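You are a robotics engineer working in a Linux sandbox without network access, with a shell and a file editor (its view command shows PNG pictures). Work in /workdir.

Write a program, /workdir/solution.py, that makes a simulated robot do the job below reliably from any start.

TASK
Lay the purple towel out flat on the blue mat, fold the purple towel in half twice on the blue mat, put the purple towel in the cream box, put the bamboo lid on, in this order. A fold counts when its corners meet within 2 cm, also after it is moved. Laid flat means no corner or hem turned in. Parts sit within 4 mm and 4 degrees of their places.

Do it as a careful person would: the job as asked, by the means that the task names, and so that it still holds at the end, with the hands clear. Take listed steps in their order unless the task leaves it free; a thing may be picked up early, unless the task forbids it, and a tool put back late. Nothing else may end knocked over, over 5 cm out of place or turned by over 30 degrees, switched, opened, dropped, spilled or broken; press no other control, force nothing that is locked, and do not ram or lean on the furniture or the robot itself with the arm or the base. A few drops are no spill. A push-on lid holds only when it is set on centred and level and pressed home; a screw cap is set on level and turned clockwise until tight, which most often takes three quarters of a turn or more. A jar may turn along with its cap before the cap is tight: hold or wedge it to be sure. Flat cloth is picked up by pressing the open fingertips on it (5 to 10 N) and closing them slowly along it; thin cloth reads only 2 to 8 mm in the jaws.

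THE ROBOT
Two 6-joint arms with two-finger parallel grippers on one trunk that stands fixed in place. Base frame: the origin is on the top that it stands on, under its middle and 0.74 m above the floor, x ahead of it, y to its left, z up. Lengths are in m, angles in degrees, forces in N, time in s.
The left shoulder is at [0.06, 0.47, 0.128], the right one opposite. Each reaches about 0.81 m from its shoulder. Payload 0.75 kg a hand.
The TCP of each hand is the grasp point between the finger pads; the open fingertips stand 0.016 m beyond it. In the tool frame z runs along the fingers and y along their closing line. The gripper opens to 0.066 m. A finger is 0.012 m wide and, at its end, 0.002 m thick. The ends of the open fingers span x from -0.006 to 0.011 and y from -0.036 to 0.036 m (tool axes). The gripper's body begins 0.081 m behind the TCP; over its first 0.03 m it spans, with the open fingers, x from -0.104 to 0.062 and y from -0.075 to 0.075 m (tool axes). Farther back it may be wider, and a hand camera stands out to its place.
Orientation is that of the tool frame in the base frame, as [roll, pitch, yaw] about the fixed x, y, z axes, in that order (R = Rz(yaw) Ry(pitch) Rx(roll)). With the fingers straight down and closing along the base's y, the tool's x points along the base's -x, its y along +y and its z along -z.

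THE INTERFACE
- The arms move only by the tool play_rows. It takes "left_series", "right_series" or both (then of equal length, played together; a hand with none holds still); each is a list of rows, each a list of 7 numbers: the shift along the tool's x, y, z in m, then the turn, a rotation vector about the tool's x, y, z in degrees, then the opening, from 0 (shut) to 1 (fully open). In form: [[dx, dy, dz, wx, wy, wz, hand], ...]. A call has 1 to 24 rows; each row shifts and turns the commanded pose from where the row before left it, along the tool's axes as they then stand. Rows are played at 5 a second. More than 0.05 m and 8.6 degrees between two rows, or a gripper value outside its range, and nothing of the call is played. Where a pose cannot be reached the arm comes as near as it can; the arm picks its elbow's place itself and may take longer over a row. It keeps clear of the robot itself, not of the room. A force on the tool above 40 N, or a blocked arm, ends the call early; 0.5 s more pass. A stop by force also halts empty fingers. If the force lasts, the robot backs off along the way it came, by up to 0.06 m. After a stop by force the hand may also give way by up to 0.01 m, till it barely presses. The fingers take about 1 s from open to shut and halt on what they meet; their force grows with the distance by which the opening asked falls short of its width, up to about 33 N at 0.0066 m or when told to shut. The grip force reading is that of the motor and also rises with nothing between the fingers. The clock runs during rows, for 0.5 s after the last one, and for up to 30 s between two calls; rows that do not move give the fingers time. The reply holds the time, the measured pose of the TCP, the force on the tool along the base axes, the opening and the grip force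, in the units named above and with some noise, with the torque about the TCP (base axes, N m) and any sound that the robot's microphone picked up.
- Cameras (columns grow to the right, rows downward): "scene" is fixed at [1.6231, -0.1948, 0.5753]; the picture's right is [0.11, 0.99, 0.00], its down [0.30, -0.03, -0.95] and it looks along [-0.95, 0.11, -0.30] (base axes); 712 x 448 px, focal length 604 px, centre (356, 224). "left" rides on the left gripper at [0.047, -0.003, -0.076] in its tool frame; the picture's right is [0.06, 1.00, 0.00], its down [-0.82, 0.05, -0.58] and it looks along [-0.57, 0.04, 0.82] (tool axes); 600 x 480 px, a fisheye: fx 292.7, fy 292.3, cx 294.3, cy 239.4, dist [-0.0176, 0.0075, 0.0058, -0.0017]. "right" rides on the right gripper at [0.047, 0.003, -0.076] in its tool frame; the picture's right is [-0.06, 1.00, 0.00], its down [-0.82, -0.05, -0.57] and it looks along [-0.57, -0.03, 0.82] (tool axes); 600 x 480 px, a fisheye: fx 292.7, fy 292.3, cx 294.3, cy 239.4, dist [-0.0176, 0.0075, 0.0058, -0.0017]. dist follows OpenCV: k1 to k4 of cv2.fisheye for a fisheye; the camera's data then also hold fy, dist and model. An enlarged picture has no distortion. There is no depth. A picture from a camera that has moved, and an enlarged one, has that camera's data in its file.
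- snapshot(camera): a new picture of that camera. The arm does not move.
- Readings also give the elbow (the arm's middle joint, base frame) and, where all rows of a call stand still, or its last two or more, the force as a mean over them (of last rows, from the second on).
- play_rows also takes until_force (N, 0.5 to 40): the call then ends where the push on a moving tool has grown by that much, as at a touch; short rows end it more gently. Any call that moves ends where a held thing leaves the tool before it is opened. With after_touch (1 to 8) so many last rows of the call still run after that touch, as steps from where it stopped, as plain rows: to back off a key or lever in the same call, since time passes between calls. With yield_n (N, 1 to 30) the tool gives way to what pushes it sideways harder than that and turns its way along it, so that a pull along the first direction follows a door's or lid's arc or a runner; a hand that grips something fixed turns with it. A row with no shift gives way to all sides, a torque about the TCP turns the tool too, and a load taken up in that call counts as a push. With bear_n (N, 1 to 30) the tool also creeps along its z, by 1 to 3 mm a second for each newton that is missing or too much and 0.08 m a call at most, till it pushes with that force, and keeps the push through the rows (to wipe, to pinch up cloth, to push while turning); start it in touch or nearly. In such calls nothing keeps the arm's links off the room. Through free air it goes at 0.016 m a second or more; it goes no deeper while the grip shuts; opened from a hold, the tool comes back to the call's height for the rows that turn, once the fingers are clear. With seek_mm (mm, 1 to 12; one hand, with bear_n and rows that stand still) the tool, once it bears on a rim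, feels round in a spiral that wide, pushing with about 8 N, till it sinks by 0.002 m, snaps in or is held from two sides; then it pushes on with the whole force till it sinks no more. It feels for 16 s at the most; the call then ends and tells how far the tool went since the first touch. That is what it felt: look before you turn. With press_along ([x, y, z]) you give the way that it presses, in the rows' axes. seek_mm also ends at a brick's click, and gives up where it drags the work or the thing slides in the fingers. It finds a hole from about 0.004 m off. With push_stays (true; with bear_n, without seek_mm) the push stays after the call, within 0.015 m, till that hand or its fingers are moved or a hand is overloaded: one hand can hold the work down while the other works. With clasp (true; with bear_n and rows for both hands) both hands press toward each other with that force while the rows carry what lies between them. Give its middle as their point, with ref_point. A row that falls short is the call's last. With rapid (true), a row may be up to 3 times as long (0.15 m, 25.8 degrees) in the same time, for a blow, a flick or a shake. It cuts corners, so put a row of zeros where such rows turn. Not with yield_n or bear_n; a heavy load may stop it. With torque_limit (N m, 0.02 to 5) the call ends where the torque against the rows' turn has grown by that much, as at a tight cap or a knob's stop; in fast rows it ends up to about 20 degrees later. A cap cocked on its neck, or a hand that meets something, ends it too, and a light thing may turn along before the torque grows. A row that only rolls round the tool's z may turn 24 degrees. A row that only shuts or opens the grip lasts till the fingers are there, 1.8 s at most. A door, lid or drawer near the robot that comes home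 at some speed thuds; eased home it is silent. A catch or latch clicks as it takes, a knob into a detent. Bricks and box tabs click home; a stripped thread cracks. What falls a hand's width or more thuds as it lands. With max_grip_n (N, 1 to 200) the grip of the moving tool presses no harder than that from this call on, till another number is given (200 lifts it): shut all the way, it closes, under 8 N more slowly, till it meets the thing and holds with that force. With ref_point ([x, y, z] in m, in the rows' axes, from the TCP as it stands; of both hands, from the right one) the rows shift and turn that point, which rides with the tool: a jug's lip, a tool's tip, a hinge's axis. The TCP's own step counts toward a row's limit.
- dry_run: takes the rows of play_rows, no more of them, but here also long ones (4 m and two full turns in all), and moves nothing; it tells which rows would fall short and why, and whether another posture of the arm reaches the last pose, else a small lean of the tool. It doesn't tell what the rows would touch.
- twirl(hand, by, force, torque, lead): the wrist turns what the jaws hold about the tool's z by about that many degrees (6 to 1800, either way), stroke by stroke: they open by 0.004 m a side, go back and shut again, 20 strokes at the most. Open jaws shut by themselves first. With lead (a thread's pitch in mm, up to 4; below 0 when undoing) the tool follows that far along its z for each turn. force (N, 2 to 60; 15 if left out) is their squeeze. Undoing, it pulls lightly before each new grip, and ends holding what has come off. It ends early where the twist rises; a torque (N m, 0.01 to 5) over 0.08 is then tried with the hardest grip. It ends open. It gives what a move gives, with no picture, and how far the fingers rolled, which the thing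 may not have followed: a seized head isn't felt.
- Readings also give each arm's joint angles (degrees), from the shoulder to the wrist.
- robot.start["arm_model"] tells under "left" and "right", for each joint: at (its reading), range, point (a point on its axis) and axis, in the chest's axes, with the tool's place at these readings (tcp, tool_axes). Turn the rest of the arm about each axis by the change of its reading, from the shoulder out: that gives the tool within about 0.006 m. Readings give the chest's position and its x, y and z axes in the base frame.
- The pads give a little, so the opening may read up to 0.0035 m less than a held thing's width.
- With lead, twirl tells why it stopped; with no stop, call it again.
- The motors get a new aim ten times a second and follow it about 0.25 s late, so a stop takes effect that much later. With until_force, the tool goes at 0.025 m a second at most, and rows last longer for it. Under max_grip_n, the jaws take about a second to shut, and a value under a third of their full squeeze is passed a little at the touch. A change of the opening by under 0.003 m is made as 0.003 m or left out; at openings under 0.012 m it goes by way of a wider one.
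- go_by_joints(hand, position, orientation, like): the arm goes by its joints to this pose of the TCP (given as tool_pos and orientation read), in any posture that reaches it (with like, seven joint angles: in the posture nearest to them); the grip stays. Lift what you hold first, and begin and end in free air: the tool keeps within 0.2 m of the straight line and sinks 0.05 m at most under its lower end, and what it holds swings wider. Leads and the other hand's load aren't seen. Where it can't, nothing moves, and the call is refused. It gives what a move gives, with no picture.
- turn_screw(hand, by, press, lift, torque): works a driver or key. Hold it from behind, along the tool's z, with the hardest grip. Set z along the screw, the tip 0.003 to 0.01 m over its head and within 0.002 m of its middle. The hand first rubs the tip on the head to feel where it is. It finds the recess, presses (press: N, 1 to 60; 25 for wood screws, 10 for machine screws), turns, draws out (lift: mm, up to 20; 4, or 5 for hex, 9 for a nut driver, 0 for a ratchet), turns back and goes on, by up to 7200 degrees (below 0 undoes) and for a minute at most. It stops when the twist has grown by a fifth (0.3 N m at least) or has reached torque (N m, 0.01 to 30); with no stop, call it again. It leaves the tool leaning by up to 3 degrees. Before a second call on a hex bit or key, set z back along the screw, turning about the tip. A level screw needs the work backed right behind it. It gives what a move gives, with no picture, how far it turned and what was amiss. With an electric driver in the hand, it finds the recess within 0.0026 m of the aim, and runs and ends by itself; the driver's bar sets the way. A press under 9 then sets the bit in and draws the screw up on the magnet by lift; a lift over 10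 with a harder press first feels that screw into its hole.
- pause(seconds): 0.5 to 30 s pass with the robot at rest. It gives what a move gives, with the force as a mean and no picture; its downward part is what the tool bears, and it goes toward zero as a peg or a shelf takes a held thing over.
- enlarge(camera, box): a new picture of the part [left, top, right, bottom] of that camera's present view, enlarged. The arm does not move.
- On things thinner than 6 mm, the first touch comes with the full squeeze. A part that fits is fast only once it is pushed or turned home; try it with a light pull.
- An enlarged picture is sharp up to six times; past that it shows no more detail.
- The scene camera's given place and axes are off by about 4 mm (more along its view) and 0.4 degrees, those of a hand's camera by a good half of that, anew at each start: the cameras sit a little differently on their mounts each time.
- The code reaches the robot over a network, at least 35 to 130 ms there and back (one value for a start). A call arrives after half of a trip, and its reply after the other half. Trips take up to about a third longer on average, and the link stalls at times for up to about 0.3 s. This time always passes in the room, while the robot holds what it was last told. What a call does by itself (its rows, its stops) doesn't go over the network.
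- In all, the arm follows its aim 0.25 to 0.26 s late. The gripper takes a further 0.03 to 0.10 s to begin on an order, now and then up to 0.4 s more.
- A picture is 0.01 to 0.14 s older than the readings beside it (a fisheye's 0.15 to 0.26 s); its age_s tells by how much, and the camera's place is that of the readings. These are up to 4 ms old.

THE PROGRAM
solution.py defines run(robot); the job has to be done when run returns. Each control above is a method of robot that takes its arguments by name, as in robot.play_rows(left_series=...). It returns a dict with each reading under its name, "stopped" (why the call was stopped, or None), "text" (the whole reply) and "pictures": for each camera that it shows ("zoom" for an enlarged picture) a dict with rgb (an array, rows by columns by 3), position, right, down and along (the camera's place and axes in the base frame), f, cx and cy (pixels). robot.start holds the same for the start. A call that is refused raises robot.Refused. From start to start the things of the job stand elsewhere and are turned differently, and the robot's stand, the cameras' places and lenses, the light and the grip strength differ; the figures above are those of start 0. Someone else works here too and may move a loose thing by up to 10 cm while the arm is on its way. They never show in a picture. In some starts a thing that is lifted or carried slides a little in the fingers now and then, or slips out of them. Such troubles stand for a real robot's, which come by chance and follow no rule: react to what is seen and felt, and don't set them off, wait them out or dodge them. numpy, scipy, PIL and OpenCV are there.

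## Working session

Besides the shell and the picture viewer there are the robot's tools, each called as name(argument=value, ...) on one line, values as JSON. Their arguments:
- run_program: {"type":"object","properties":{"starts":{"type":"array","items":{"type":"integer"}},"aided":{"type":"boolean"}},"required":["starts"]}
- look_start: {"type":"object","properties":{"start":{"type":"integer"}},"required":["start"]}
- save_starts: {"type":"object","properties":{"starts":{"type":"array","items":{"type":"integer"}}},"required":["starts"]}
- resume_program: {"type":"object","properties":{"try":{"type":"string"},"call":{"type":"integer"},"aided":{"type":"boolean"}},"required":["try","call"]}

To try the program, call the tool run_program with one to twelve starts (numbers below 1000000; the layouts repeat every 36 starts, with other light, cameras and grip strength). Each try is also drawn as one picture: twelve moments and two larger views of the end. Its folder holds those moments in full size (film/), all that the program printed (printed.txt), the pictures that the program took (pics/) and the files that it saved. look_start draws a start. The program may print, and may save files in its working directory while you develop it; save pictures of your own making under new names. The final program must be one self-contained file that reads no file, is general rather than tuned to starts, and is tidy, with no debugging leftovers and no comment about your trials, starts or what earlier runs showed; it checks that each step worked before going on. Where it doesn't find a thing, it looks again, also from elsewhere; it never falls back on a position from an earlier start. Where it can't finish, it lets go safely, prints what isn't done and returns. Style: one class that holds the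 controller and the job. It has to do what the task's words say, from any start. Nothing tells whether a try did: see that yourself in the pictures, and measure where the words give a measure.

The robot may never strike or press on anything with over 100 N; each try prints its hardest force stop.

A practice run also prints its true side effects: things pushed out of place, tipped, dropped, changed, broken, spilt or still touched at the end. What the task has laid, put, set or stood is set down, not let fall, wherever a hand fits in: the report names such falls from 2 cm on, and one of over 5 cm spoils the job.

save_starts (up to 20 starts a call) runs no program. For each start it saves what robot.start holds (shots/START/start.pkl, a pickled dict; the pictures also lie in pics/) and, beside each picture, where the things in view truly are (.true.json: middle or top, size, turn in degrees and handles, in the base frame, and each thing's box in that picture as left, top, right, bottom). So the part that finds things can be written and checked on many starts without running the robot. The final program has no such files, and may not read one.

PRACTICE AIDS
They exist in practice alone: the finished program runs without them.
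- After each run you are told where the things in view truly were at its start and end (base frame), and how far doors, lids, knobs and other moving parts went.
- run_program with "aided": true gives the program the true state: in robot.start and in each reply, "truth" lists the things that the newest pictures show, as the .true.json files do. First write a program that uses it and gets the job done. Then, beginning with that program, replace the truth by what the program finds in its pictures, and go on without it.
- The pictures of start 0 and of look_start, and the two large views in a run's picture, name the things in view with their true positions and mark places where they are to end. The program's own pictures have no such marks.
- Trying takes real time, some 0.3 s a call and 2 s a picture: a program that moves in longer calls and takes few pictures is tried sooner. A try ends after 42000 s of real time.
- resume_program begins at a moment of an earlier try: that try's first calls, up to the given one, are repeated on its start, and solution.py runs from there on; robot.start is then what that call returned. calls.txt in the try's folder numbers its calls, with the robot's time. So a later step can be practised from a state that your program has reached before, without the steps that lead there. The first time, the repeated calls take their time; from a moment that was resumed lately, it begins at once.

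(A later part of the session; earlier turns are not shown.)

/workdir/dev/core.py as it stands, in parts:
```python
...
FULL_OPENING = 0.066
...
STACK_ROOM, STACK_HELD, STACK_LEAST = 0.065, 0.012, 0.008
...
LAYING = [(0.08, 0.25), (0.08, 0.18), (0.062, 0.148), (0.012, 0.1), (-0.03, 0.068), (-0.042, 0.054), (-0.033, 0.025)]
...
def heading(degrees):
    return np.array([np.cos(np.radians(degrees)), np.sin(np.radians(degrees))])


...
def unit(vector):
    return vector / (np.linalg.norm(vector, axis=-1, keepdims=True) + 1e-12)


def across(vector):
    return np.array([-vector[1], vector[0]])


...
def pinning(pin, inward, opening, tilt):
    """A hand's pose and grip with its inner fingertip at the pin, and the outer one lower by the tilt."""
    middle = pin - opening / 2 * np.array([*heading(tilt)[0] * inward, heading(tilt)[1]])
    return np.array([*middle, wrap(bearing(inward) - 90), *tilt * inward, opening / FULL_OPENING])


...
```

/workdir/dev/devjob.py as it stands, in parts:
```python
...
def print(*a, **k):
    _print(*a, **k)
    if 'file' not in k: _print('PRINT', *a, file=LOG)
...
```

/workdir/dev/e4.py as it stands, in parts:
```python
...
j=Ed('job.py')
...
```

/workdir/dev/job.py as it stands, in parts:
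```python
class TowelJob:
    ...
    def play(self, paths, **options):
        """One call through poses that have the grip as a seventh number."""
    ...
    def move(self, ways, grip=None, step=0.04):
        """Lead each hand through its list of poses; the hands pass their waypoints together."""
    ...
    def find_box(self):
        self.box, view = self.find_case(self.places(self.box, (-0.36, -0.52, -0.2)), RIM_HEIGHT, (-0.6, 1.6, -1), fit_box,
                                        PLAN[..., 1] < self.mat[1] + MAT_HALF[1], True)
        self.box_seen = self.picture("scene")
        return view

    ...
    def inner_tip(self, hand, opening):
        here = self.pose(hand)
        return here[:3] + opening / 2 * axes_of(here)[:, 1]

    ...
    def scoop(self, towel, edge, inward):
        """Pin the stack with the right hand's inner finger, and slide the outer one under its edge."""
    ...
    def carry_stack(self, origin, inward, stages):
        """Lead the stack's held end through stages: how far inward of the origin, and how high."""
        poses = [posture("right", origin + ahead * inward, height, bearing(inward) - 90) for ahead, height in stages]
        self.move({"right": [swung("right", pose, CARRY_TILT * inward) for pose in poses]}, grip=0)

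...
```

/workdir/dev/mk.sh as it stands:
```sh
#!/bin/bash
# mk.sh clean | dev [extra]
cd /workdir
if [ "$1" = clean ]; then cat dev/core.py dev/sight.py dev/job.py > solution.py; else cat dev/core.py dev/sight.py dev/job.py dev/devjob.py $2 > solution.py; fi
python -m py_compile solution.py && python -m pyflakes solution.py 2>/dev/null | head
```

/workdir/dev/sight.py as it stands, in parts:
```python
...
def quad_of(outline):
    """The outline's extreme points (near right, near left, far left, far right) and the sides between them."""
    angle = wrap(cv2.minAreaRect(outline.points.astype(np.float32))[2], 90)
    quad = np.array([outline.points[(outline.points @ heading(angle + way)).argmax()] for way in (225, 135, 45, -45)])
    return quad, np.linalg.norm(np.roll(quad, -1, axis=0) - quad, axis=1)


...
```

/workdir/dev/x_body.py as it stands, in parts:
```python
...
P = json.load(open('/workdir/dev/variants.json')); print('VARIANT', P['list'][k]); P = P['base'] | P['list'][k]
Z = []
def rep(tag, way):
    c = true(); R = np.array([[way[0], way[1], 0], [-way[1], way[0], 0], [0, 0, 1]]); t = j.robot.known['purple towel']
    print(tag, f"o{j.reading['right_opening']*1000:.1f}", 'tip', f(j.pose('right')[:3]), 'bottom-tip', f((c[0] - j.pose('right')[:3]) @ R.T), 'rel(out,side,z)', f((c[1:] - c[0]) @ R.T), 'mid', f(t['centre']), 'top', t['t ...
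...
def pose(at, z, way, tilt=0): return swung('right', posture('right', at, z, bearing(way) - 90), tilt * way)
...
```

```bash
cd /workdir; cat dev/sight.py; cat dev/devjob.py; cat dev/x_nudge.py; cat dev/x_head.py; cat dev/t_rel.py
```

```text
# ---------------------------------------------------------------- the table from above

def from_above(view, image, height=0.0, stride=1):
    """The image laid on a level plane, in the cells of PLAN."""
    cells = PLAN[::stride, ::stride]
    return sample(image, project(view, np.dstack([cells, np.full(cells.shape[:2], height)])))


def in_sight(view):
    """The pixels that show neither the robot nor the lens's dark rim."""
    dark = ~lit(view, 0.48) & (np.hypot(view.red, view.blue) < 0.16) | ~lit(view, 0.2)
    return ~morph(morph(dark, cv2.MORPH_OPEN, 7), cv2.MORPH_DILATE, 9)


def warmth(view):
    return np.clip(view.red - view.blue, -0.04, 0.4)


def match_rectangle(plan, half, weights, where, near):
    """The best place of a rectangle in a coarse plan, as (x, y, yaw) and a score; the yaw lies near the given one.

    The weights count the plan's mean in the rectangle's middle, just inside it and just outside it."""
    span = np.arange(-np.hypot(*half) - 0.02, np.hypot(*half) + 0.02, 2 * CELL)
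    span = np.concatenate([-span[span > CELL][::-1], [0], span[span > CELL]])
    offsets = np.stack(np.meshgrid(span, span, indexing="ij"), -1)
    best = (-np.inf, None)
    for yaw in near + np.arange(-48, 49, 3.0):
        depth = (half - np.abs(offsets @ turn(yaw)[:2, :2])).min(-1)
        zones = depth > 0.04, (depth > 0) & (depth < 0.014), (depth < 0) & (depth > -0.014)
        kernel = sum(weight * zone / zone.sum() for weight, zone in zip(weights, zones))
        score = np.where(where[::2, ::2], cv2.filter2D(plan, -1, kernel, borderType=cv2.BORDER_CONSTANT), -np.inf)
        cell = np.unravel_index(score.argmax(), score.shape)
        if score[cell] > best[0]:
            best = (score[cell], np.array([*PLAN[::2, ::2][cell], yaw]))
    return best[1], best[0]


def fit_rectangle(view, image, half, pose, spread, searches, least):
    """Fit a rectangle's pose to where the image falls off outward; also gives each side's share of hits."""
    along = np.linspace(-0.88, 0.88, 32)
    ones = np.ones_like(along)
    points = np.concatenate([np.stack(pair, -1) for pair in ((ones, along), (-ones, along), (along, ones), (along, -ones))]) * half
    normals = np.repeat([[1, 0], [-1, 0], [0, 1], [0, -1]], len(along), axis=0)
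    visible, guess = in_sight(view), np.array(pose, float)
    for search in searches:
        offsets = np.linspace(-search, search, 41)
        axes = axes_of(pose)
        pixels = project(view, pose[:3] + (points[:, None] + normals[:, None] * offsets[:, None]) @ axes[:, :2].T)
        way = unit(pixels[:, -1:] - pixels[:, :1])
        fall = (sample(image, pixels - way) - sample(image, pixels + way)) * (sample(visible, pixels) > 0.99)
        peak = fall.argmax(1)[:, None]
        near = np.linalg.norm(pixels - np.take_along_axis(pixels, peak[..., None], 1), axis=-1) < 3
        weight = np.maximum(fall - 0.6 * fall.max(1, keepdims=True), 0) * near
        found = (fall.max(1) > least) & (peak[:, 0] % 40 > 0)
        if found.sum() < 15:
            return pose, np.zeros(4)
        ray = rays(view, (pixels * weight[..., None]).sum(1)[found] / weight.sum(1)[found, None])

        def misses(trial):
            axes = axes_of(trial)
            sheet = unit(np.cross(trial[:3] + points[found] @ axes[:, :2].T - view.at, normals[found, ::-1] @ axes[:, :2].T))
            return (sheet * ray).sum(1) * view.focal[0]

        def cost(trial, width):
            miss = misses(trial) / width
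            return np.concatenate([np.sign(miss) * np.sqrt(np.log1p(miss**2)), (trial - guess) / spread])

        for width in (4.0, 1.0):
            pose = least_squares(cost, pose, args=(width,), x_scale=spread, max_nfev=20, ftol=1e-4).x
    found[found] = np.abs(misses(pose)) < 1.5
    return pose, found.reshape(4, -1).mean(1)


def outline_of(views, height):
    """The towel's outline as evenly spaced points, with a flag on those that border on unseen ground."""
    towel, clear = np.zeros((2, *PLAN.shape[:2]), bool)
    for view in views:
        steep = np.linalg.norm(PLAN - view.at[:2], axis=-1) < 1.5 * (view.at[2] - height)
        mask = towel_mask(view)
        towel |= steep & (from_above(view, mask, height) > 0.5)
        clear |= steep & (from_above(view, in_sight(view) & ~mask, height) > 0.5)
    towel = morph(morph(towel & ~clear, cv2.MORPH_CLOSE, 3), cv2.MORPH_OPEN, 2)
    contours = cv2.findContours(towel.astype(np.uint8), cv2.RETR_EXTERNAL, cv2.CHAIN_APPROX_NONE)[0]
    contour = max(contours, key=cv2.contourArea, default=np.zeros((1, 1, 2), int))
    if cv2.contourArea(contour) * CELL**2 < 0.0008:
        return None
    columns, rows = contour[:, 0].T
    unseen = morph(morph(~towel & ~clear, cv2.MORPH_OPEN, 5), cv2.MORPH_DILATE, 7)[rows, columns]
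    points = gaussian_filter1d(PLAN[rows, columns], 1.0, axis=0, mode="wrap")
    way = np.cumsum(np.linalg.norm(points - np.roll(points, 1, axis=0), axis=1))
    even = np.stack([np.interp(np.arange(way[0], way[-1], CELL), way, values) for values in (*points.T, unseen)], -1)
    return SimpleNamespace(points=even[:, :2], unseen=even[:, 2] > 0, area=cv2.contourArea(contour) * CELL**2)


def corners_of(outline):
    """The outline's corners, each with its two sides and a flaw that is under 1 for a flat, square one."""
    points, count = outline.points, len(outline.points)
    back, ahead = unit(np.roll(points, 13, axis=0) - points), unit(np.roll(points, -13, axis=0) - points)
    turning = back[:, 1] * ahead[:, 0] - back[:, 0] * ahead[:, 1]
    sharpness = np.where(turning * turning.sum() > 0, (back * ahead).sum(1), -1)
    corners = []
    for index in np.nonzero((sharpness > -0.65) & (sharpness == maximum_filter1d(sharpness, 21, mode="wrap")))[0]:
        arms = [(index + way * np.arange(4, 26)) % count for way in (-1, 1)]
        middles = np.array([points[arm].mean(0) for arm in arms])
        sides = np.array([np.linalg.svd(points[arm] - middle)[2][0] for arm, middle in zip(arms, middles)])
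        sides *= np.sign(((middles - points[index]) * sides).sum(1))[:, None]
        normals = sides[:, ::-1] * [-1, 1]
        meet = np.linalg.lstsq(normals, (normals * middles).sum(1), rcond=None)[0]
        bend = max(np.abs((points[arm] - middle) @ normal).max() for arm, middle, normal in zip(arms, middles, normals))
        blunt = np.linalg.norm(points - meet, axis=1).min()
        flaw = max(abs(sides[0] @ sides[1]) / 0.3, bend / 0.0035, blunt / 0.007)
        if not outline.unseen[(index + np.arange(-8, 9)) % count].any():
            corners.append(SimpleNamespace(at=meet if flaw < 1.2 else points[index], sides=sides, flaw=flaw,
                                           inward=unit(back[index] + ahead[index]), sharpness=sharpness[index]))
    return corners


def creases_of(view, height):
    """Points (x, y) on the towel where its shading changes sharply, as at an edge that lies on it."""
    light = cv2.GaussianBlur(view.light, (0, 0), 1.0)
    return on_level(view, edges(light, morph(towel_mask(view), cv2.MORPH_ERODE, 9), 0.018)[:, :2], height)


def quad_of(outline):
    """The outline's extreme points (near right, near left, far left, far right) and the sides between them."""
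    angle = wrap(cv2.minAreaRect(outline.points.astype(np.float32))[2], 90)
    quad = np.array([outline.points[(outline.points @ heading(angle + way)).argmax()] for way in (225, 135, 45, -45)])
    return quad, np.linalg.norm(np.roll(quad, -1, axis=0) - quad, axis=1)


def lies_flat(towel):
    quad, sides = quad_of(towel)
    corners = [corner.at for corner in corners_of(towel) if corner.flaw < 1.2]
    return (len(corners) == 4 and cKDTree(corners).query(quad)[0].max() < 0.01 and len(towel.creases) < 60
            and (np.abs(sides - FLAT * 2) < 0.011).all() and towel.area > 0.985 * FLAT[0] * FLAT[1])


def has_size(towel, size, slack):
    return (np.abs(quad_of(towel)[1] - size * 2) < slack).all() and towel.area > 0.9 * size[0] * size[1]


def top_edge(view, corner, inward, aside, height):
    """How far inward of a corner the top layer's edge lies, at some distance aside from it.

    That edge is the innermost sharp step from dark to bright, or else the outline."""
    depth, spread = np.arange(-0.02, 0.06, 0.0005), np.linspace(-0.008, 0.008, 17)[:, None]
    steps = []
    for slant in np.linspace(-0.3, 0.3, 7):
        spots = corner + aside + spread[..., None] * unit(aside) + (depth + slant * spread)[..., None] * inward
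        pixels = project(view, np.dstack([spots, np.full(spots.shape[:2], height)]))
        light = sample(view.light, pixels).mean(0)
        steps.append(gaussian_filter1d(light, 2, order=1) - gaussian_filter1d(median_filter(np.gradient(light), 25), 2))
    step = np.max(steps, axis=0)
    outline = depth[np.argmax(sample(towel_mask(view), pixels).mean(0) > 0.5)]
    found = (step == maximum_filter1d(step, 9)) & (step > EDGE_STEP) & (depth < outline + 0.045)
    return np.max(depth[found], initial=outline)


def corner_gap(view, corner, ways, height):
    """The way from the top layer's corner to the farthest corner that shows under it, along the short and long side."""
    outline = outline_of([view], height)
    if outline is None or np.linalg.norm(outline.points - corner, axis=1).min() > 0.02:
        raise Setback("the towel is not where it was")
    top = [top_edge(view, corner, ways[0], 0.04 * ways[1], height), top_edge(view, corner, ways[1], 0.022 * ways[0], height)]
    points = (outline.points - corner) @ ways.T - CELL
    points = points[np.linalg.norm(points, axis=1) < 0.035]
    return max((top - points[(points @ slope).argmin()] for slope in ((1, 0.4), (0.4, 1))), key=np.linalg.norm)


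def shift_between(old, new, spot):
    """How far the outline around a spot lies from where it was seen before; None if it is not the same."""
    seen = new.points[~new.unseen & (np.linalg.norm(new.points - spot, axis=1) < 0.06)]
    if len(seen) < 12:
        return None
    tree, shift = cKDTree(old.points), np.zeros(2)
    for _ in range(30):
        gaps, nearest = tree.query(seen - shift)
        shift += np.average(seen - shift - old.points[nearest], axis=0, weights=1 / (gaps + 0.003))
    return shift if np.linalg.norm(shift) < 0.025 and np.median(gaps) < 0.006 else None


def corner_near(view, expected, height):
    """The towel's corner that the view shows by the expected place; that place if it shows none."""
    outline = outline_of([view], height)
    found = [corner.at for corner in (corners_of(outline) if outline else []) if np.linalg.norm(corner.at - expected) < 0.035]
    return min(found, key=lambda at: np.linalg.norm(at - expected), default=expected)


def open_edges(towel):
    """The long edges that lie uncovered across the table: (flaw, left end, right end, 1 if far else -1).

    Such an edge leaves a square corner along one of its sides, or it shows as a hem that lies on the cloth."""
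    outline, creases = cKDTree(towel.points), cKDTree(towel.creases)
    found = []
    for right, left in combinations(sorted(corners_of(towel), key=lambda corner: corner.at[1]), 2):
        along, length = unit(right.at - left.at), np.linalg.norm(right.at - left.at)
        line = np.linspace(left.at, right.at, 40)
        by_outline, by_hem = outline.query(line)[0], creases.query(line)[0]
        covered = np.mean(np.minimum(by_outline, by_hem) > 0.028)
        flaws = [min(end.flaw, 2) if (end.sides @ way).max() > 0.93 else 2 for end, way in ((left, along), (right, -along))]
        shown = min(flaws) < 1.5 or np.mean((by_hem < 0.02) & (by_outline > 0.02)) > 0.25
        if shown and covered < 0.3 and 0.335 < length < 0.425 and along[1] < -0.65:
            way = np.sign((line.mean(0) - towel.points.mean(0)) @ across(along))
            found.append((sum(flaws) + 4 * covered + 10 * abs(length - FLAT[0]) - 0.3 * way, left.at, right.at, way))
    return found


def hanging_length(view, top):
    """How far the towel hangs below a point, as the scene camera sees it."""
    side, z = np.meshgrid(np.arange(-0.2, 0.2, CELL), np.arange(0, top[2], CELL))
    plane = np.dstack([top[:2] + side[..., None] * across(unit(top[:2] - view.at[:2])), z])
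    mask = morph(sample(towel_mask(view, 0.28), project(view, plane)) > 0.5, cv2.MORPH_CLOSE, 5)
    count, labels, stats, _ = cv2.connectedComponentsWithStats(mask.astype(np.uint8))
    if count < 2:
        raise Setback("the towel does not hang from the hand")
    return np.clip(top[2] - z[labels == 1 + stats[1:, 4].argmax()].min() + 0.018, 0.24, 0.44)


def depth_in(pose, points):
    """How far points lie inside the outline of the box or the lid; negative outside it."""
    return (CASE_HALF - np.abs((points - pose[:2]) @ turn(pose[3])[:2, :2])).min(-1)


def left_wall(box):
    return box[:2] + CASE_HALF * [[1, 1], [-1, 1]] @ turn(box[3])[:2, :2].T


def fit_box(view, guess, slant=0.5):
    """The rim's pose: first by the walls' colour, then by the bright rim around the opening."""
    spread = np.array([0.01, 0.01, 0.005, 3, slant, slant])
    pose, _ = fit_rectangle(view, warmth(view), CASE_HALF - 0.002, guess, spread, (0.015, 0.006), 0.02)
    return fit_rectangle(view, -view.light, OPENING_HALF, pose, spread / 2, (0.005, 0.003), 0.03)


def fit_lid(view, guess):
    spread = np.array([0.01, 0.01, 0.01, 3, 3, 3])
    return fit_rectangle(view, view.red - view.blue, CASE_HALF, guess, spread, (0.02, 0.008, 0.004), 0.02)


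import os, sys, time, pickle, re, traceback
np.set_printoptions(precision=4, suppress=True, linewidth=220)
START = int(re.search(r'start(\d+)', os.getcwd()).group(1))
LOG = open('log.txt', 'w', buffering=1)
def say(*a): print(*a, file=LOG)
_print = print
def print(*a, **k):
    _print(*a, **k)
    if 'file' not in k: _print('PRINT', *a, file=LOG)
def r3(a, n=3): return np.round(np.asarray(a, float), n).tolist()
CAP = 520
class Spy:
    def __init__(s, robot, n=0):
        s._r = robot; s.start = robot.start; s.Refused = robot.Refused; s.n = n; s.truth = robot.start.get('truth'); s.calls = []; s.t = robot.start.get('t', 0); s.known = {}; s.lidlog = False
    def __getattr__(s, name):
        def f(**k):
            t = time.time()
            if s.t > CAP: raise KeyboardInterrupt('cap')
            try: r = getattr(s._r, name)(**k)
            except s.Refused as e:
                say('REFUSED', name, e); raise
            s.n += 1; s.t = r.get('t', s.t)
            if r.get('truth'):
                s.truth = r['truth']
                for th in r['truth']: s.known[th['name']] = th
            s.calls.append((name, k, {a: b for a, b in r.items() if a not in ('pictures', 'text')} | {'offsets': dict(s.job.offsets)}))
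            if name == 'play_rows' and s.lidlog:
                say('      lid', *[(t['centre'], t['yaw'], t['tilt']) for t in r.get('truth') or [] if t['name'] in ('bamboo lid', 'cream box') and 'centre' in t])
            if name == 'play_rows':
                hs = [h for h in HANDS if h + '_series' in k]
                say(f'    #{s.n} t{r["t"]} w{time.time()-t:.0f} n{len(k[hs[0]+"_series"])}', *[f"|{h[0]} {r[h+'_tool_pos']} {r[h+'_orientation']} F{r[h+'_contact_force']} o{r[h+'_opening']} g{r[h+'_finger_force']}" for h in hs], (r['stopped'] or '')[:90],
                    *[l[:200] for l in r['text'].split('\n') if 'reach' in l or 'sound' in l or 'hear' in l])
            return r
        return f
class Dev(TowelJob):
    def __init__(s, robot, n=0):
        super().__init__(Spy(robot, n)); s.views = []; s.notes = []; s.robot.job = s
    def err(s, h): return error_model(h, *read_pose(s.reading, h)) @ s.offsets[h]
    def tw(s):
        t = s.robot.known.get('purple towel')
        return '' if t is None else f"corners {r3(t['own_corners'])} open {t.get('lies_open')}"
    def picture(s, camera):
        v = super().picture(camera)
        if camera == 'scene':
            say(f'    #{s.robot.n} scene v{len(s.views)}'); s.keep('scene', v)
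        return v
    def look(s, hand, *a, **k):
        t = time.process_time()
        v = super().look(hand, *a, **k)
        say(f'    #{s.robot.n} look', hand, f'v{len(s.views)}', v.exact, (s.err(hand)[:3] * 1000).round(1), np.degrees(s.err(hand)[3:]).round(1), 'th', r3(np.degrees(s.offsets[hand][:6]),1), r3(s.offsets[hand][6:]*1000,0), 'pose', s.pose(hand).round(3), f'cpu {time.process_time()-t:.1f}')
        s.keep(hand, v); return v
    def keep(s, name, v):
        s.views.append(dict(name=name, call=s.robot.n, step=getattr(s, '_step', ''), rgb=v.rgb, at=v.at.copy(), axes=v.axes, focal=v.focal, centre=v.centre, fisheye=v.fisheye, cast=s.cast.get(name, (0, 0)), truth=s.robot.truth,
                            poses={h: s.pose(h) for h in HANDS}, mat=None if s.mat is None else s.mat.copy(), box=s.box, reading={a: b for a, b in s.reading.items() if a not in ('pictures', 'text')}, error={h: s.err(h) for h in HANDS}, offsets=dict(s.offsets)))
    def state(s): return {k: v for k, v in vars(s).items() if k not in ('robot', 'views', 'reading', 'notes', 'box_seen')}
    def progress(s, towel, *a):
        r = super().progress(towel, *a)
        quad, sides = quad_of(towel)
        say('  PROGRESS', a, '->', r, 'quad', r3(quad), 'sides', r3(sides), 'area', round(towel.area, 4), 'unseen', int(towel.unseen.sum()), 'creases', len(towel.creases), 'flaws', r3([c.flaw for c in corners_of(towel)], 1))
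        say('  TRUTH', s.tw())
        s.notes.append(('towel', s.robot.n, len(s.views), towel, r))
        return r
    def corners_meet(s, towel, indices, folds):
        s.notes.append(('meet', s.robot.n, len(s.views), towel, (indices, folds)))
        r = super().corners_meet(towel, indices, folds); say('  MEET', r, folds, 'sides', r3(quad_of(towel)[1]), s.overreach, s.tw()); return r
    def box_moved(s):
        r = super().box_moved(); say('  MOVED?', r, [(t['centre'], t['yaw']) for n, t in s.robot.known.items() if n == 'cream box']); return r
    def save(s): pickle.dump((s.views, s.robot.calls), open('log.pkl', 'wb')); pickle.dump(s.notes, open('notes.pkl', 'wb'))
def _logged(name):
    def f(s, *a, **k):
        say(f'STEP {name} at #{s.robot.n} t{s.robot.t} v{len(s.views)}')
        os.makedirs('states', exist_ok=True); pickle.dump((s.state(), a), open(f'states/{s.robot.n}_{name}.pkl', 'wb'))
        before, s._step = getattr(s, '_step', ''), name
        s.robot.lidlog |= name == 'grip_knob'
        try: return getattr(TowelJob, name)(s, *a, **k)
        except Setback as e:
            say(f'SETBACK in {name}: {e}'); raise
        finally:
            s._step = before
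            if name in ('find_box', 'put_lid_on', 'grip_knob', 'work_in'):
                say('  BOX', r3(s.box, 4) if s.box is not None else None, 'lid', r3(s.lid, 4) if s.lid is not None else None, [(n, {k: v for k, v in t.items() if k in ('centre', 'middle', 'turn', 'turn_deg', 'yaw', 'tilt')}) for n, t in s.robot.known.items() if n in ('cream box', 'bamboo lid')])
            if name == 'put_in_box': say('  INBOX', s.tw())
            if name in ('spread', 'fold_across', 'fold_along', 'put_in_box', 'put_lid_on'): s.save()
    return f
for _n in 'find_mat find_box survey make_room spread shake_out hang_by_tip take_tail lay_by_diagonal lay_out fold_across fold_along put_in_box scoop release_stack put_lid_on grip_knob work_in put_lid_back recover'.split():
    if hasattr(TowelJob, _n): setattr(Dev, _n, _logged(_n))
_fit_rectangle = fit_rectangle
def fit_rectangle(view, image, half, pose, *a):
    p, h = _fit_rectangle(view, image, half, pose, *a); say('      fit', r3(p[:3], 4), r3(p[3:], 2), r3(h, 2)); return p, h
_corner_gap = corner_gap
def corner_gap(*a):
    r = _corner_gap(*a); say('  GAP', r3(r * 1000, 1), round(1000 * np.linalg.norm(r), 1)); return r
def run(robot):
    j = Dev(robot)
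    try: experiment(j)
    except (Exception, KeyboardInterrupt):
        traceback.print_exc(limit=-3); traceback.print_exc(file=LOG)
    say('END', j.robot.t); j.save()
def experiment(j): j.run()

def experiment(j):
    global CAP
    CAP = 2000
    st, a = pickle.load(open('/workdir/runs/051_start15/states/186_shake_out.pkl', 'rb')); vars(j).update(st); j.mat_doubt = np.zeros((6, 6))
    j.box_seen = j.picture('scene'); towel = a[0]
    ORD = []; f = lambda a: str((np.asarray(a) * 1000).round().astype(int).tolist()).replace(', ', ' ')
    def true():
        c = np.array(j.robot.known['purple towel']['own_corners'])
        if not ORD: ORD.extend(np.argsort(c[:, 2]))
        return c[ORD]
    def report(tag):
        c = true()
        print(tag, 'tip', f(j.pose('right')[:3]), 'F', j.reading['right_contact_force'], 'bottom', f(c[0]), 'rel', f(c[1:] - c[0]), 'mid', f(j.robot.known['purple towel']['centre']), 'spread', round(1000 * np.linalg.norm(c[:, None, :2] - c[:, :2], axis=-1).max()))
    def drag(spot, way, top, yaw, force, tag):
        j.travel({'right': posture('right', spot, top + 0.025, yaw)}, 0)
        j.settle({'right': posture('right', spot, top + 0.004, yaw)}); report(tag + ' over')
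        j.play({'right': [[*j.pose('right'), 0]] * 4}, bear_n=force); report(tag + ' pressed')
        here = j.pose('right')
        j.play({'right': [[*(here + [*share * way, 0, 0, 0, 0]), 0] for share in (0.2, 0.4, 0.6, 0.8, 1, 1)]}, bear_n=force); report(tag + ' drawn')
        j.move({'right': [j.pose('right') + [0, 0, 0.03, 0, 0, 0]]}); report(tag + ' up')
    exec(open('/workdir/dev/x_body.py').read(), globals() | locals())
import json
k = int(open('/workdir/dev/k.txt').read()); open('/workdir/dev/k.txt', 'w').write(str(k + 1))
P = json.load(open('/workdir/dev/variants.json')); print('VARIANT', P['list'][k]); P = P['base'] | P['list'][k]
Z = []
def rep(tag, way):
    c = true(); R = np.array([[way[0], way[1], 0], [-way[1], way[0], 0], [0, 0, 1]]); t = j.robot.known['purple towel']
    print(tag, f"o{j.reading['right_opening']*1000:.1f}", 'tip', f(j.pose('right')[:3]), 'bottom-tip', f((c[0] - j.pose('right')[:3]) @ R.T), 'rel(out,side,z)', f((c[1:] - c[0]) @ R.T), 'mid', f(t['centre']), 'top', t['top_z'], 'spread', round(1000 * np.linalg.norm(c[:, None, :2] - c[:, :2], axis=-1).max()))
def zoom(tag, at, half=70):
    j.reading = j.robot.pause(seconds=0.5); j.just_moved = False
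    q = project(j.box_seen, np.array(at)); box = [int(q[0] - half), int(q[1] - 0.75 * half), int(q[0] + half), int(q[1] + 0.75 * half)]
    Z.append((tag, j.robot.enlarge(camera='scene', box=box)['pictures']['zoom']['rgb'])); pickle.dump(Z, open('zoom.pkl', 'wb'))
exec(open('/workdir/dev/t_fold.py').read().split("if __name__")[0])
def rel(n,s):
    V,C=L(n,s); S=steps(n,s); f=lambda a: str((np.asarray(a)*1000).round().astype(int).tolist()).replace(', ',' ')
    for k,(nm,a) in enumerate(S):
        if nm!='scoop': continue
        b=next((x for m,x in S[k+1:] if m in ('survey','put_lid_on','recover','find_box')),len(C)); O=None; seen=False
        print('--',n,s,a)
        for i in range(a,min(b,len(C))):
            c=C[i]; P=corners(c)
            if c[0]!='play_rows' or P is None or 'right_series' not in c[1]: continue
            if O is None: O=np.argsort(P[:,2])
            seen|=c[2]['right_opening']<0.06
            if (not seen and (C[i+1][0]!='play_rows' or C[i+1][2]['right_opening']>0.06)) or (tip(c,'right')[2]>0.11 and c[2]['right_opening']<0.06 and tip(c,'right')[2]<0.2) or (0.03<tip(c,'right')[2]<0.11 and c[2]['right_opening']<0.06): continue
            P=P[O]; tcp,ax=read_pose(c[2],'right'); e=error_model('right',tcp,ax)@c[2]['offsets']['right']; ax=rotation(e[3:])@ax
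            w=unit(ax[:2,1]); R=np.array([[w[0],w[1],0],[-w[1],w[0],0],[0,0,1]])
            print(i+1,f"o{c[2]['right_opening']*1000:.1f} tilt {np.degrees(np.arcsin(ax[2,1])):.0f} tip{f(tip(c,'right'))} bottom-tip(in,side,z){f((P[0]-tip(c,'right'))@R.T)} rel{f((P[1:]-P[0])@R.T)} spread {1000*np.linalg.norm(P[:,None,:2]-P[:,:2],axis=-1).max():.0f}")
if __name__=='__main__':
    for n in sys.argv[1:]:
        for d in runs(n): rel(int(n),int(d.split('start')[1]))
```

```bash
cd /workdir; ls -t runs | head -8; cat dev/x_body.py; echo ------; cat dev/x_body_closed.py; echo -----; cat dev/variants.json; cat dev/k.txt; cd dev; python t_rel.py 43 44 45 51 54 2>&1 | tail -120
```

```text
057_start15
056_start15
055_start15
054_start15
053_start38
053_start37
053_start39
053_start36
import json
k = int(open('/workdir/dev/k.txt').read()); open('/workdir/dev/k.txt', 'w').write(str(k + 1))
P = json.load(open('/workdir/dev/variants.json')); print('VARIANT', P['list'][k]); P = P['base'] | P['list'][k]
Z = []
def rep(tag, way):
    c = true(); R = np.array([[way[0], way[1], 0], [-way[1], way[0], 0], [0, 0, 1]]); t = j.robot.known['purple towel']
    print(tag, f"o{j.reading['right_opening']*1000:.1f}", 'tip', f(j.pose('right')[:3]), 'bottom-tip', f((c[0] - j.pose('right')[:3]) @ R.T), 'rel(out,side,z)', f((c[1:] - c[0]) @ R.T), 'mid', f(t['centre']), 'top', t['top_z'], 'spread', round(1000 * np.linalg.norm(c[:, None, :2] - c[:, :2], axis=-1).max()))
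def zoom(tag, at, half=70):
    j.reading = j.robot.pause(seconds=0.5); j.just_moved = False
    q = project(j.box_seen, np.array(at)); box = [int(q[0] - half), int(q[1] - 0.75 * half), int(q[0] + half), int(q[1] + 0.75 * half)]
    Z.append((tag, j.robot.enlarge(camera='scene', box=box)['pictures']['zoom']['rgb'])); pickle.dump(Z, open('zoom.pkl', 'wb'))

near_right, near_left, far_left, far_right = quad_of(towel)[0]
inward = unit(near_left + far_left - near_right - far_right); edge = near_right + P['side'] * unit(far_right - near_right)
rep('start', inward)
way = -heading(j.box[3]); middle = j.box[:2] + (0.071 - P['side']) * 0.55 * across(way); home = edge + 0.08 * inward
W = P['w']; g = W / FULL_OPENING; spot = edge + (P['outer'] + W / 2) * inward; yaw = bearing(inward) - 90
def pose(at, z, way, tilt=0): return swung('right', posture('right', at, z, bearing(way) - 90), tilt * way)
j.travel({'right': pose(spot, 0.04, inward, P['t0'])}, g)
j.settle({'right': pose(spot, 0.032, inward, P['t0'])}, 0.003)
j.move({'right': [pose(spot, 0.015, inward, P['t0'])]})
j.play({'right': [[*j.pose('right'), g]] * 4}, bear_n=P['f']); rep('pressed', inward)
j.play({'right': [[*j.pose('right'), w] for w in [*np.linspace(g, 0.3, P['n'])[1:], 0]]}, bear_n=P['f']); j.holding.add('right')
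rep('pinched', inward); zoom('pinched', [*home, 0.04])
def carry(origin, way, stages): j.move({'right': [pose(origin + a * way, z, way, t) for a, z, t in stages]}, grip=0)
carry(spot, inward, [(0.005, 0.05, 0), (0.02, 0.09, 0), (0.07, 0.17, 0), (0.07, 0.24, 0)])
rep('hanging', inward); zoom('hanging', [*spot + 0.07 * inward, 0.17], 90)
if j.reading['right_opening'] > P['least']:
    for n, stages in enumerate(P['laying']):
        carry(middle, way, stages); rep(f'stage {n}', way)
    j.holding.clear()
    j.play({'right': [[*j.pose('right'), 0]] * 3}, bear_n=P['f2']); rep('down', way)
    here = j.pose('right'); w0 = j.reading['right_opening']
    j.play({'right': [[*(here + [*-P['follow'] * (w - w0) / 2 * way, 0, 0, 0, 0]), w / FULL_OPENING] for w in np.linspace(w0, W, 8)[1:]]}, bear_n=P['f2']); rep('open', way)
    j.move({'right': [j.pose('right') + [0, 0, 0.05, 0, 0, 0]]}); rep('up', way)
    Z.append(('end', j.find_box().rgb)); pickle.dump(Z, open('zoom.pkl', 'wb')); rep('end', way)
------
import json
k = int(open('/workdir/dev/k.txt').read()); open('/workdir/dev/k.txt', 'w').write(str(k + 1))
P = json.load(open('/workdir/dev/variants.json')); print('VARIANT', P['list'][k]); P = P['base'] | P['list'][k]
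Z = []
def rep(tag, way):
    c = true(); R = np.array([[way[0], way[1], 0], [-way[1], way[0], 0], [0, 0, 1]]); t = j.robot.known['purple towel']
    print(tag, f"o{j.reading['right_opening']*1000:.1f}", 'tip', f(j.pose('right')[:3]), 'bottom-tip', f((c[0] - j.pose('right')[:3]) @ R.T), 'rel(out,side,z)', f((c[1:] - c[0]) @ R.T), 'mid', f(t['centre']), 'top', t['top_z'], 'spread', round(1000 * np.linalg.norm(c[:, None, :2] - c[:, :2], axis=-1).max()))
def zoom(tag, at, half=70):
    j.reading = j.robot.pause(seconds=0.5); j.just_moved = False
    q = project(j.box_seen, np.array(at)); box = [int(q[0] - half), int(q[1] - 0.75 * half), int(q[0] + half), int(q[1] + 0.75 * half)]
    Z.append((tag, j.robot.enlarge(camera='scene', box=box)['pictures']['zoom']['rgb'])); pickle.dump(Z, open('zoom.pkl', 'wb'))
quad = quad_of(towel)[0]; mid = quad.mean(0)
rep('start', np.array([0, -1.]))
j.travel({'left': posture('left', mid, 0.035, -150)})
j.move({'left': [posture('left', mid, 0.016, -150)]})
j.play({'left': [[*j.pose('left'), 1]] * 4}, bear_n=3)
here = j.pose('left')
j.play({'left': [[*(here + [0, 0, 0, a, 0, 0]), 1] for a in np.linspace(0, 182, 24)[1:]]}, bear_n=3)
j.move({'left': [j.pose('left') + [0, 0, 0.05, 0, 0, 0]]})
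towel = j.survey(0.022)
near_right, near_left, far_left, far_right = quad_of(towel)[0]
inward = unit(near_left + far_left - near_right - far_right); edge = (near_right + far_right) / 2
rep('turned', inward); print('inward', inward)
way = -heading(j.box[3]); middle = j.box[:2]; home = edge + 0.08 * inward
W, T0 = P['w'], P['t0']
def pose(height): return pinning(np.array([*edge + P['pin'] * inward, height]), inward, W, T0)[:6]
j.travel({'right': pose(0.06)}, W / FULL_OPENING)
j.settle({'right': pose(0.036)}, 0.003)
j.move({'right': [pose(4 * LAYER)]})
j.play({'right': [[*j.pose('right'), W / FULL_OPENING]] * 4}, bear_n=P['f'])
pin = j.inner_tip('right', W); zoom('pressed', [*home, 0.04])
rows = [pinning(pin, inward, w, min(np.degrees(np.arcsin(min(1, W * np.sin(np.radians(T0)) / w))), P['t1'])) for w in np.linspace(W, STACK_HELD, P['n'])][1:]
j.play({'right': [*rows, [*rows[-1][:6], 0]]}, bear_n=P['f']); j.holding.add('right')
rep('pinched', inward); zoom('pinched', [*home, 0.04])
j.carry_stack(home, inward, [(-0.04, 0.055), (-0.01, 0.11), (0.04, 0.18), (0.04, 0.26)])
rep('hanging', inward); zoom('hanging', [*home + 0.04 * inward, 0.17], 90)
for n, stages in enumerate(P['laying']):
    j.carry_stack(middle, way, stages); rep(f'stage {n}', way)
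pin = j.let_down('right', way, STACK_HELD, (P['open'], 9), 0.03); rep('open', way)
j.move({'right': [pinning(pin + [0, 0, rise], way, P['open'], 2) for rise in (0.003, 0.06)]}); rep('up', way)
Z.append(('end', j.find_box().rgb)); pickle.dump(Z, open('zoom.pkl', 'wb')); rep('end', way)
print('box', j.box, [(t['centre'], t['yaw']) for n, t in j.robot.known.items() if n == 'cream box'])
-----
{"base": {"w": 0.066, "t0": 0, "outer": 0.024, "side": 0.065, "f": 8, "f2": 4, "n": 8, "least": 0.009, "follow": 0.5,
 "laying": [[[0.095, 0.24, 10], [0.095, 0.17, 15]], [[0.07, 0.135, 15], [0.02, 0.09, 15]], [[-0.02, 0.05, 10], [-0.04, 0.03, 0], [-0.04, 0.02, 0]]]},
 "list": [{}]}
1-- 43 33 1
9 o65.9 tilt 17 tip[281 -21 14] bottom-tip(in,side,z)[-24 77 -11] rel[[-8 -4 5] [-11 -9 10] [-3 -4 21]] spread 14
10 o15.7 tilt 28 tip[286 3 11] bottom-tip(in,side,z)[-32 55 -3] rel[[-14 -6 -5] [-14 -9 0] [-3 2 46]] spread 17
12 o14.8 tilt 43 tip[275 85 237] bottom-tip(in,side,z)[-17 52 -30] rel[[-7 6 0] [-11 3 6] [-9 23 40]] spread 25
15 o14.2 tilt 21 tip[325 -236 23] bottom-tip(in,side,z)[-21 41 -15] rel[[-10 7 1] [-11 3 8] [-4 5 49]] spread 12
16 o65.3 tilt 12 tip[343 -239 15] bottom-tip(in,side,z)[-21 53 1] rel[[-8 15 3] [-12 10 8] [-2 6 28]] spread 16
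17 o66.1 tilt 2 tip[342 -244 73] bottom-tip(in,side,z)[-33 60 -56] rel[[-4 13 5] [-10 9 10] [0 5 20]] spread 14
-- 44 33 1
9 o65.5 tilt 21 tip[281 -19 18] bottom-tip(in,side,z)[-25 77 -15] rel[[-8 -4 6] [-10 -9 11] [-2 -4 21]] spread 13
10 o16.4 tilt 27 tip[285 4 13] bottom-tip(in,side,z)[-37 59 -10] rel[[-7 -7 2] [-8 -10 7] [-1 2 44]] spread 14
12 o13.1 tilt 43 tip[276 84 237] bottom-tip(in,side,z)[-16 51 -51] rel[[-10 4 17] [-12 6 25] [-4 28 65]] spread 28
15 o12.1 tilt 20 tip[327 -237 23] bottom-tip(in,side,z)[-36 42 -15] rel[[7 7 5] [5 6 11] [10 22 25]] spread 24
16 o65.3 tilt 12 tip[348 -239 22] bottom-tip(in,side,z)[-40 55 -14] rel[[8 2 6] [2 2 11] [11 15 17]] spread 18
17 o66.1 tilt 3 tip[345 -244 79] bottom-tip(in,side,z)[-40 56 -71] rel[[7 2 6] [1 4 11] [10 10 16]] spread 14
-- 45 33 1
9 o65.3 tilt 21 tip[281 -20 17] bottom-tip(in,side,z)[-24 77 -14] rel[[-8 -5 6] [-11 -10 11] [-3 -5 21]] spread 16
10 o15.1 tilt 27 tip[286 4 13] bottom-tip(in,side,z)[-34 59 -10] rel[[-9 -7 1] [-10 -9 6] [-7 -5 40]] spread 13
12 o13.7 tilt 43 tip[275 85 237] bottom-tip(in,side,z)[-12 51 -47] rel[[-15 4 12] [-17 4 19] [-13 25 62]] spread 28
15 o12.6 tilt 21 tip[325 -237 25] bottom-tip(in,side,z)[-28 46 -17] rel[[0 6 4] [-4 0 8] [-3 12 35]] spread 12
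16 o65.5 tilt 12 tip[343 -242 15] bottom-tip(in,side,z)[21 73 -7] rel[[-8 1 3] [-20 -3 4] [-16 3 18]] spread 20
17 o65.7 tilt 2 tip[341 -249 70] bottom-tip(in,side,z)[6 70 -62] rel[[-9 0 2] [-21 -3 4] [-20 0 13]] spread 21
-- 51 10 138
146 o66.0 tilt 19 tip[282 -31 12] bottom-tip(in,side,z)[-8 68 -9] rel[[-5 -2 5] [-18 0 11] [-13 1 21]] spread 18
147 o12.9 tilt 29 tip[288 5 9] bottom-tip(in,side,z)[-37 58 -6] rel[[-1 -8 3] [-9 -14 4] [-6 4 40]] spread 18
149 o11.4 tilt 42 tip[283 72 245] bottom-tip(in,side,z)[-30 52 -34] rel[[3 2 15] [-5 0 15] [-7 23 46]] spread 24
157 o65.4 tilt 11 tip[357 -225 19] bottom-tip(in,side,z)[-37 64 -11] rel[[-7 -6 3] [-10 -5 9] [-3 3 19]] spread 11
158 o65.7 tilt 2 tip[360 -226 84] bottom-tip(in,side,z)[-34 63 -76] rel[[-6 -3 5] [-11 -1 11] [-4 4 19]] spread 11
-- 51 34 152
159 o66.0 tilt 19 tip[294 -71 12] bottom-tip(in,side,z)[-24 74 -9] rel[[-5 3 6] [-19 1 12] [-6 1 22]] spread 19
160 o9.0 tilt 28 tip[302 -43 11] bottom-tip(in,side,z)[-46 57 -1] rel[[-5 2 7] [-16 -5 12] [2 12 31]] spread 25
162 o8.4 tilt 37 tip[305 34 246] bottom-tip(in,side,z)[-52 44 -17] rel[[10 20 6] [-2 15 7] [13 36 33]] spread 39
170 o66.0 tilt 10 tip[464 -293 18] bottom-tip(in,side,z)[-16 64 -10] rel[[-7 2 4] [-8 10 8] [6 14 20]] spread 18
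171 o66.0 tilt 2 tip[465 -294 88] bottom-tip(in,side,z)[-17 64 -80] rel[[-7 3 4] [-8 10 8] [6 15 18]] spread 17
-- 51 35 166
174 o65.9 tilt 20 tip[289 18 15] bottom-tip(in,side,z)[-33 67 -12] rel[[-7 -1 5] [-8 -4 13] [5 3 16]] spread 15
175 o13.7 tilt 28 tip[293 47 10] bottom-tip(in,side,z)[-46 47 -7] rel[[-5 -5 0] [-4 -1 11] [4 12 38]] spread 19
177 o12.5 tilt 51 tip[289 118 239] bottom-tip(in,side,z)[-16 54 -37] rel[[-6 -2 0] [-13 4 13] [-10 25 40]] spread 28
178 o12.5 tilt 18 tip[319 -222 224] bottom-tip(in,side,z)[-26 53 -13] rel[[-3 1 5] [-2 2 22] [17 22 43]] spread 29
186 o65.9 tilt 10 tip[453 -173 15] bottom-tip(in,side,z)[-39 62 -7] rel[[-12 -5 4] [-9 -6 14] [8 11 15]] spread 26
187 o65.9 tilt 2 tip[456 -169 89] bottom-tip(in,side,z)[-35 74 -80] rel[[-12 -8 5] [-10 -9 11] [6 6 14]] spread 23
-- 54 15 38
45 o65.9 tilt 19 tip[265 -42 12] bottom-tip(in,side,z)[-11 60 -8] rel[[-6 2 6] [-11 -6 12] [8 -12 22]] spread 19
46 o11.4 tilt 28 tip[275 -17 13] bottom-tip(in,side,z)[-31 39 -9] rel[[-4 5 13] [-3 -1 19] [27 2 47]] spread 31
48 o10.9 tilt 40 tip[276 65 232] bottom-tip(in,side,z)[-21 48 -16] rel[[-2 8 7] [-5 2 13] [26 3 49]] spread 31
55 o10.9 tilt 20 tip[332 -270 30] bottom-tip(in,side,z)[-38 42 8] rel[[2 10 7] [2 3 12] [54 -11 39]] spread 56
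56 o65.9 tilt 10 tip[352 -277 19] bottom-tip(in,side,z)[-50 49 -11] rel[[13 8 9] [8 1 14] [37 -20 56]] spread 42
57 o65.9 tilt 2 tip[357 -279 84] bottom-tip(in,side,z)[-48 52 -76] rel[[13 8 5] [7 0 10] [25 -5 32]] spread 26
```

```bash
cd /workdir/dev; cp x_body.py x_body_ridge.py; cat x_head.py > x_body.py; cat >> x_body.py <<'EOF'

near_right, near_left, far_left, far_right = quad_of(towel)[0]
inward = unit(near_left + far_left - near_right - far_right); edge = near_right + P['side'] * unit(far_right - near_right)
rep('start', inward)
way = -heading(j.box[3]); middle = j.box[:2] + (0.071 - P['side']) * 0.55 * across(way); home = edge + 0.08 * inward
j.scoop(towel, edge, inward); rep('pinched', inward)
j.carry_stack(home, inward, [(-0.028, 0.055), (-0.01, 0.08), (0.04, 0.16), (0.04, 0.25)]); rep('hanging', inward)
j.carry_stack(middle, way, LAYING[:4]); rep('half', way)
j.carry_stack(middle, way, P['laying']); rep('laid', way)
j.play({'right': [[*j.pose('right'), 0]] * 4}, bear_n=P['f']); rep('down', way)
pin = j.inner_tip('right', STACK_HELD); j.holding.clear()
stages = np.linspace((STACK_HELD, j.pose('right')[4:] @ way), (FULL_OPENING, P['t1']), 11)[1:]
j.play({'right': [pinning(pin, way, *s) for s in stages[:5]]}, bear_n=P['f']); rep('half open', way)
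pin[2] = j.inner_tip('right', stages[4][0])[2]
j.play({'right': [pinning(pin, way, *s) for s in stages[5:]]}, bear_n=P['f']); rep('open', way)
pin[2] = j.inner_tip('right', FULL_OPENING)[2]
j.move({'right': [pinning(pin + [0, 0, rise], way, FULL_OPENING, 2) for rise in (0.003, 0.06)]}); rep('up', way)
Z.append(('end', j.find_box().rgb)); pickle.dump(Z, open('zoom.pkl', 'wb')); rep('end', way)
print('box', j.box, [(t['centre'], t['yaw']) for n, t in j.robot.known.items() if n == 'cream box'])
EOF
echo '{"base": {"side": 0.06, "f": 5, "t1": 7, "laying": [[-0.03, 0.068], [-0.042, 0.054], [-0.033, 0.025]]}, "list": [{}]}' > variants.json; echo 0 > k.txt; ./mk.sh dev dev/x_nudge.py
```

```text
(no output)
```

resume_program(try="051_start15", call=186, aided=true)

```text
start 15: the program ran to its end; ended at 289 s after 22 calls; force stops 0; side effects: none; picture: runs/058_start15/film.png
truly, at the start (base frame, m): purple towel middle [0.318, 0.472, 0.026], its own corners [[0.321, 0.391, 0.003], [0.42, 0.501, 0.01], [0.205, 0.516, 0.003], [0.35, 0.383, 0.045]], 23% lying open; blue mat top [0.385, 0.105, 0.0], turned 90.0 degrees; cream box middle [0.316, -0.211, 0.028], turned 66.0 degrees; bamboo lid middle [0.333, -0.477, 0.017], turned 93.0 degrees
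truly, at the end (base frame, m): purple towel middle [0.308, -0.248, 0.019], its own corners [[0.367, -0.343, 0.016], [0.377, -0.339, 0.018], [0.364, -0.333, 0.036], [0.373, -0.338, 0.008]], 25% lying open; blue mat top [0.385, 0.105, 0.0], turned 90.0 degrees; cream box top [0.308, -0.244, 0.005], turned 71.0 degrees; cream box middle [0.308, -0.244, 0.028], turned 71.0 degrees; bamboo lid middle [0.333, -0.48, 0.017], turned 92.0 degrees
VARIANT {}
start o65.8 tip [231 -97 324] bottom-tip [63 13 -320] rel(out,side,z) [[-6 1 6] [-11 -7 12] [6 -16 21]] mid [293 56 11] top 0.029 spread 21
pinched o11.4 tip [285 8 12] bottom-tip [-30 41 -7] rel(out,side,z) [[-5 0 5] [-5 -4 11] [25 -2 50]] mid [297 64 13] top 0.055 spread 30
hanging o10.9 tip [274 84 259] bottom-tip [-17 43 -26] rel(out,side,z) [[-4 8 4] [-8 1 9] [6 9 47]] mid [283 87 202] top 0.292 spread 16
half o10.7 tip [283 -258 104] bottom-tip [-36 43 -3] rel(out,side,z) [[3 7 7] [0 1 11] [28 0 42]] mid [272 -240 58] top 0.143 spread 28
laid o10.7 tip [332 -270 29] bottom-tip [-38 41 2] rel(out,side,z) [[5 9 4] [1 3 8] [30 3 37]] mid [299 -246 23] top 0.068 spread 30
down o10.7 tip [330 -269 27] bottom-tip [-38 41 2] rel(out,side,z) [[5 9 4] [1 3 7] [32 3 38]] mid [299 -246 22] top 0.067 spread 32
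half open o39.0 tip [338 -272 13] bottom-tip [-46 43 -2] rel(out,side,z) [[3 7 7] [-1 -3 10] [16 -1 35]] mid [301 -247 19] top 0.052 spread 17
open o65.9 tip [352 -275 12] bottom-tip [-29 50 1] rel(out,side,z) [[4 6 9] [-4 -1 10] [12 -7 30]] mid [302 -245 18] top 0.049 spread 17
up o65.9 tip [355 -283 63] bottom-tip [-35 46 -55] rel(out,side,z) [[4 7 8] [-4 0 10] [10 -2 28]] mid [308 -248 19] top 0.043 spread 14
end o65.9 tip [280 -244 314] bottom-tip [-118 58 -306] rel(out,side,z) [[4 7 8] [-4 0 10] [10 -2 28]] mid [308 -248 19] top 0.043 spread 14
box [  0.3015  -0.2525   0.0523 -19.192    0.5536  -0.6637] [([0.308, -0.244, 0.028], 71.0)]
```

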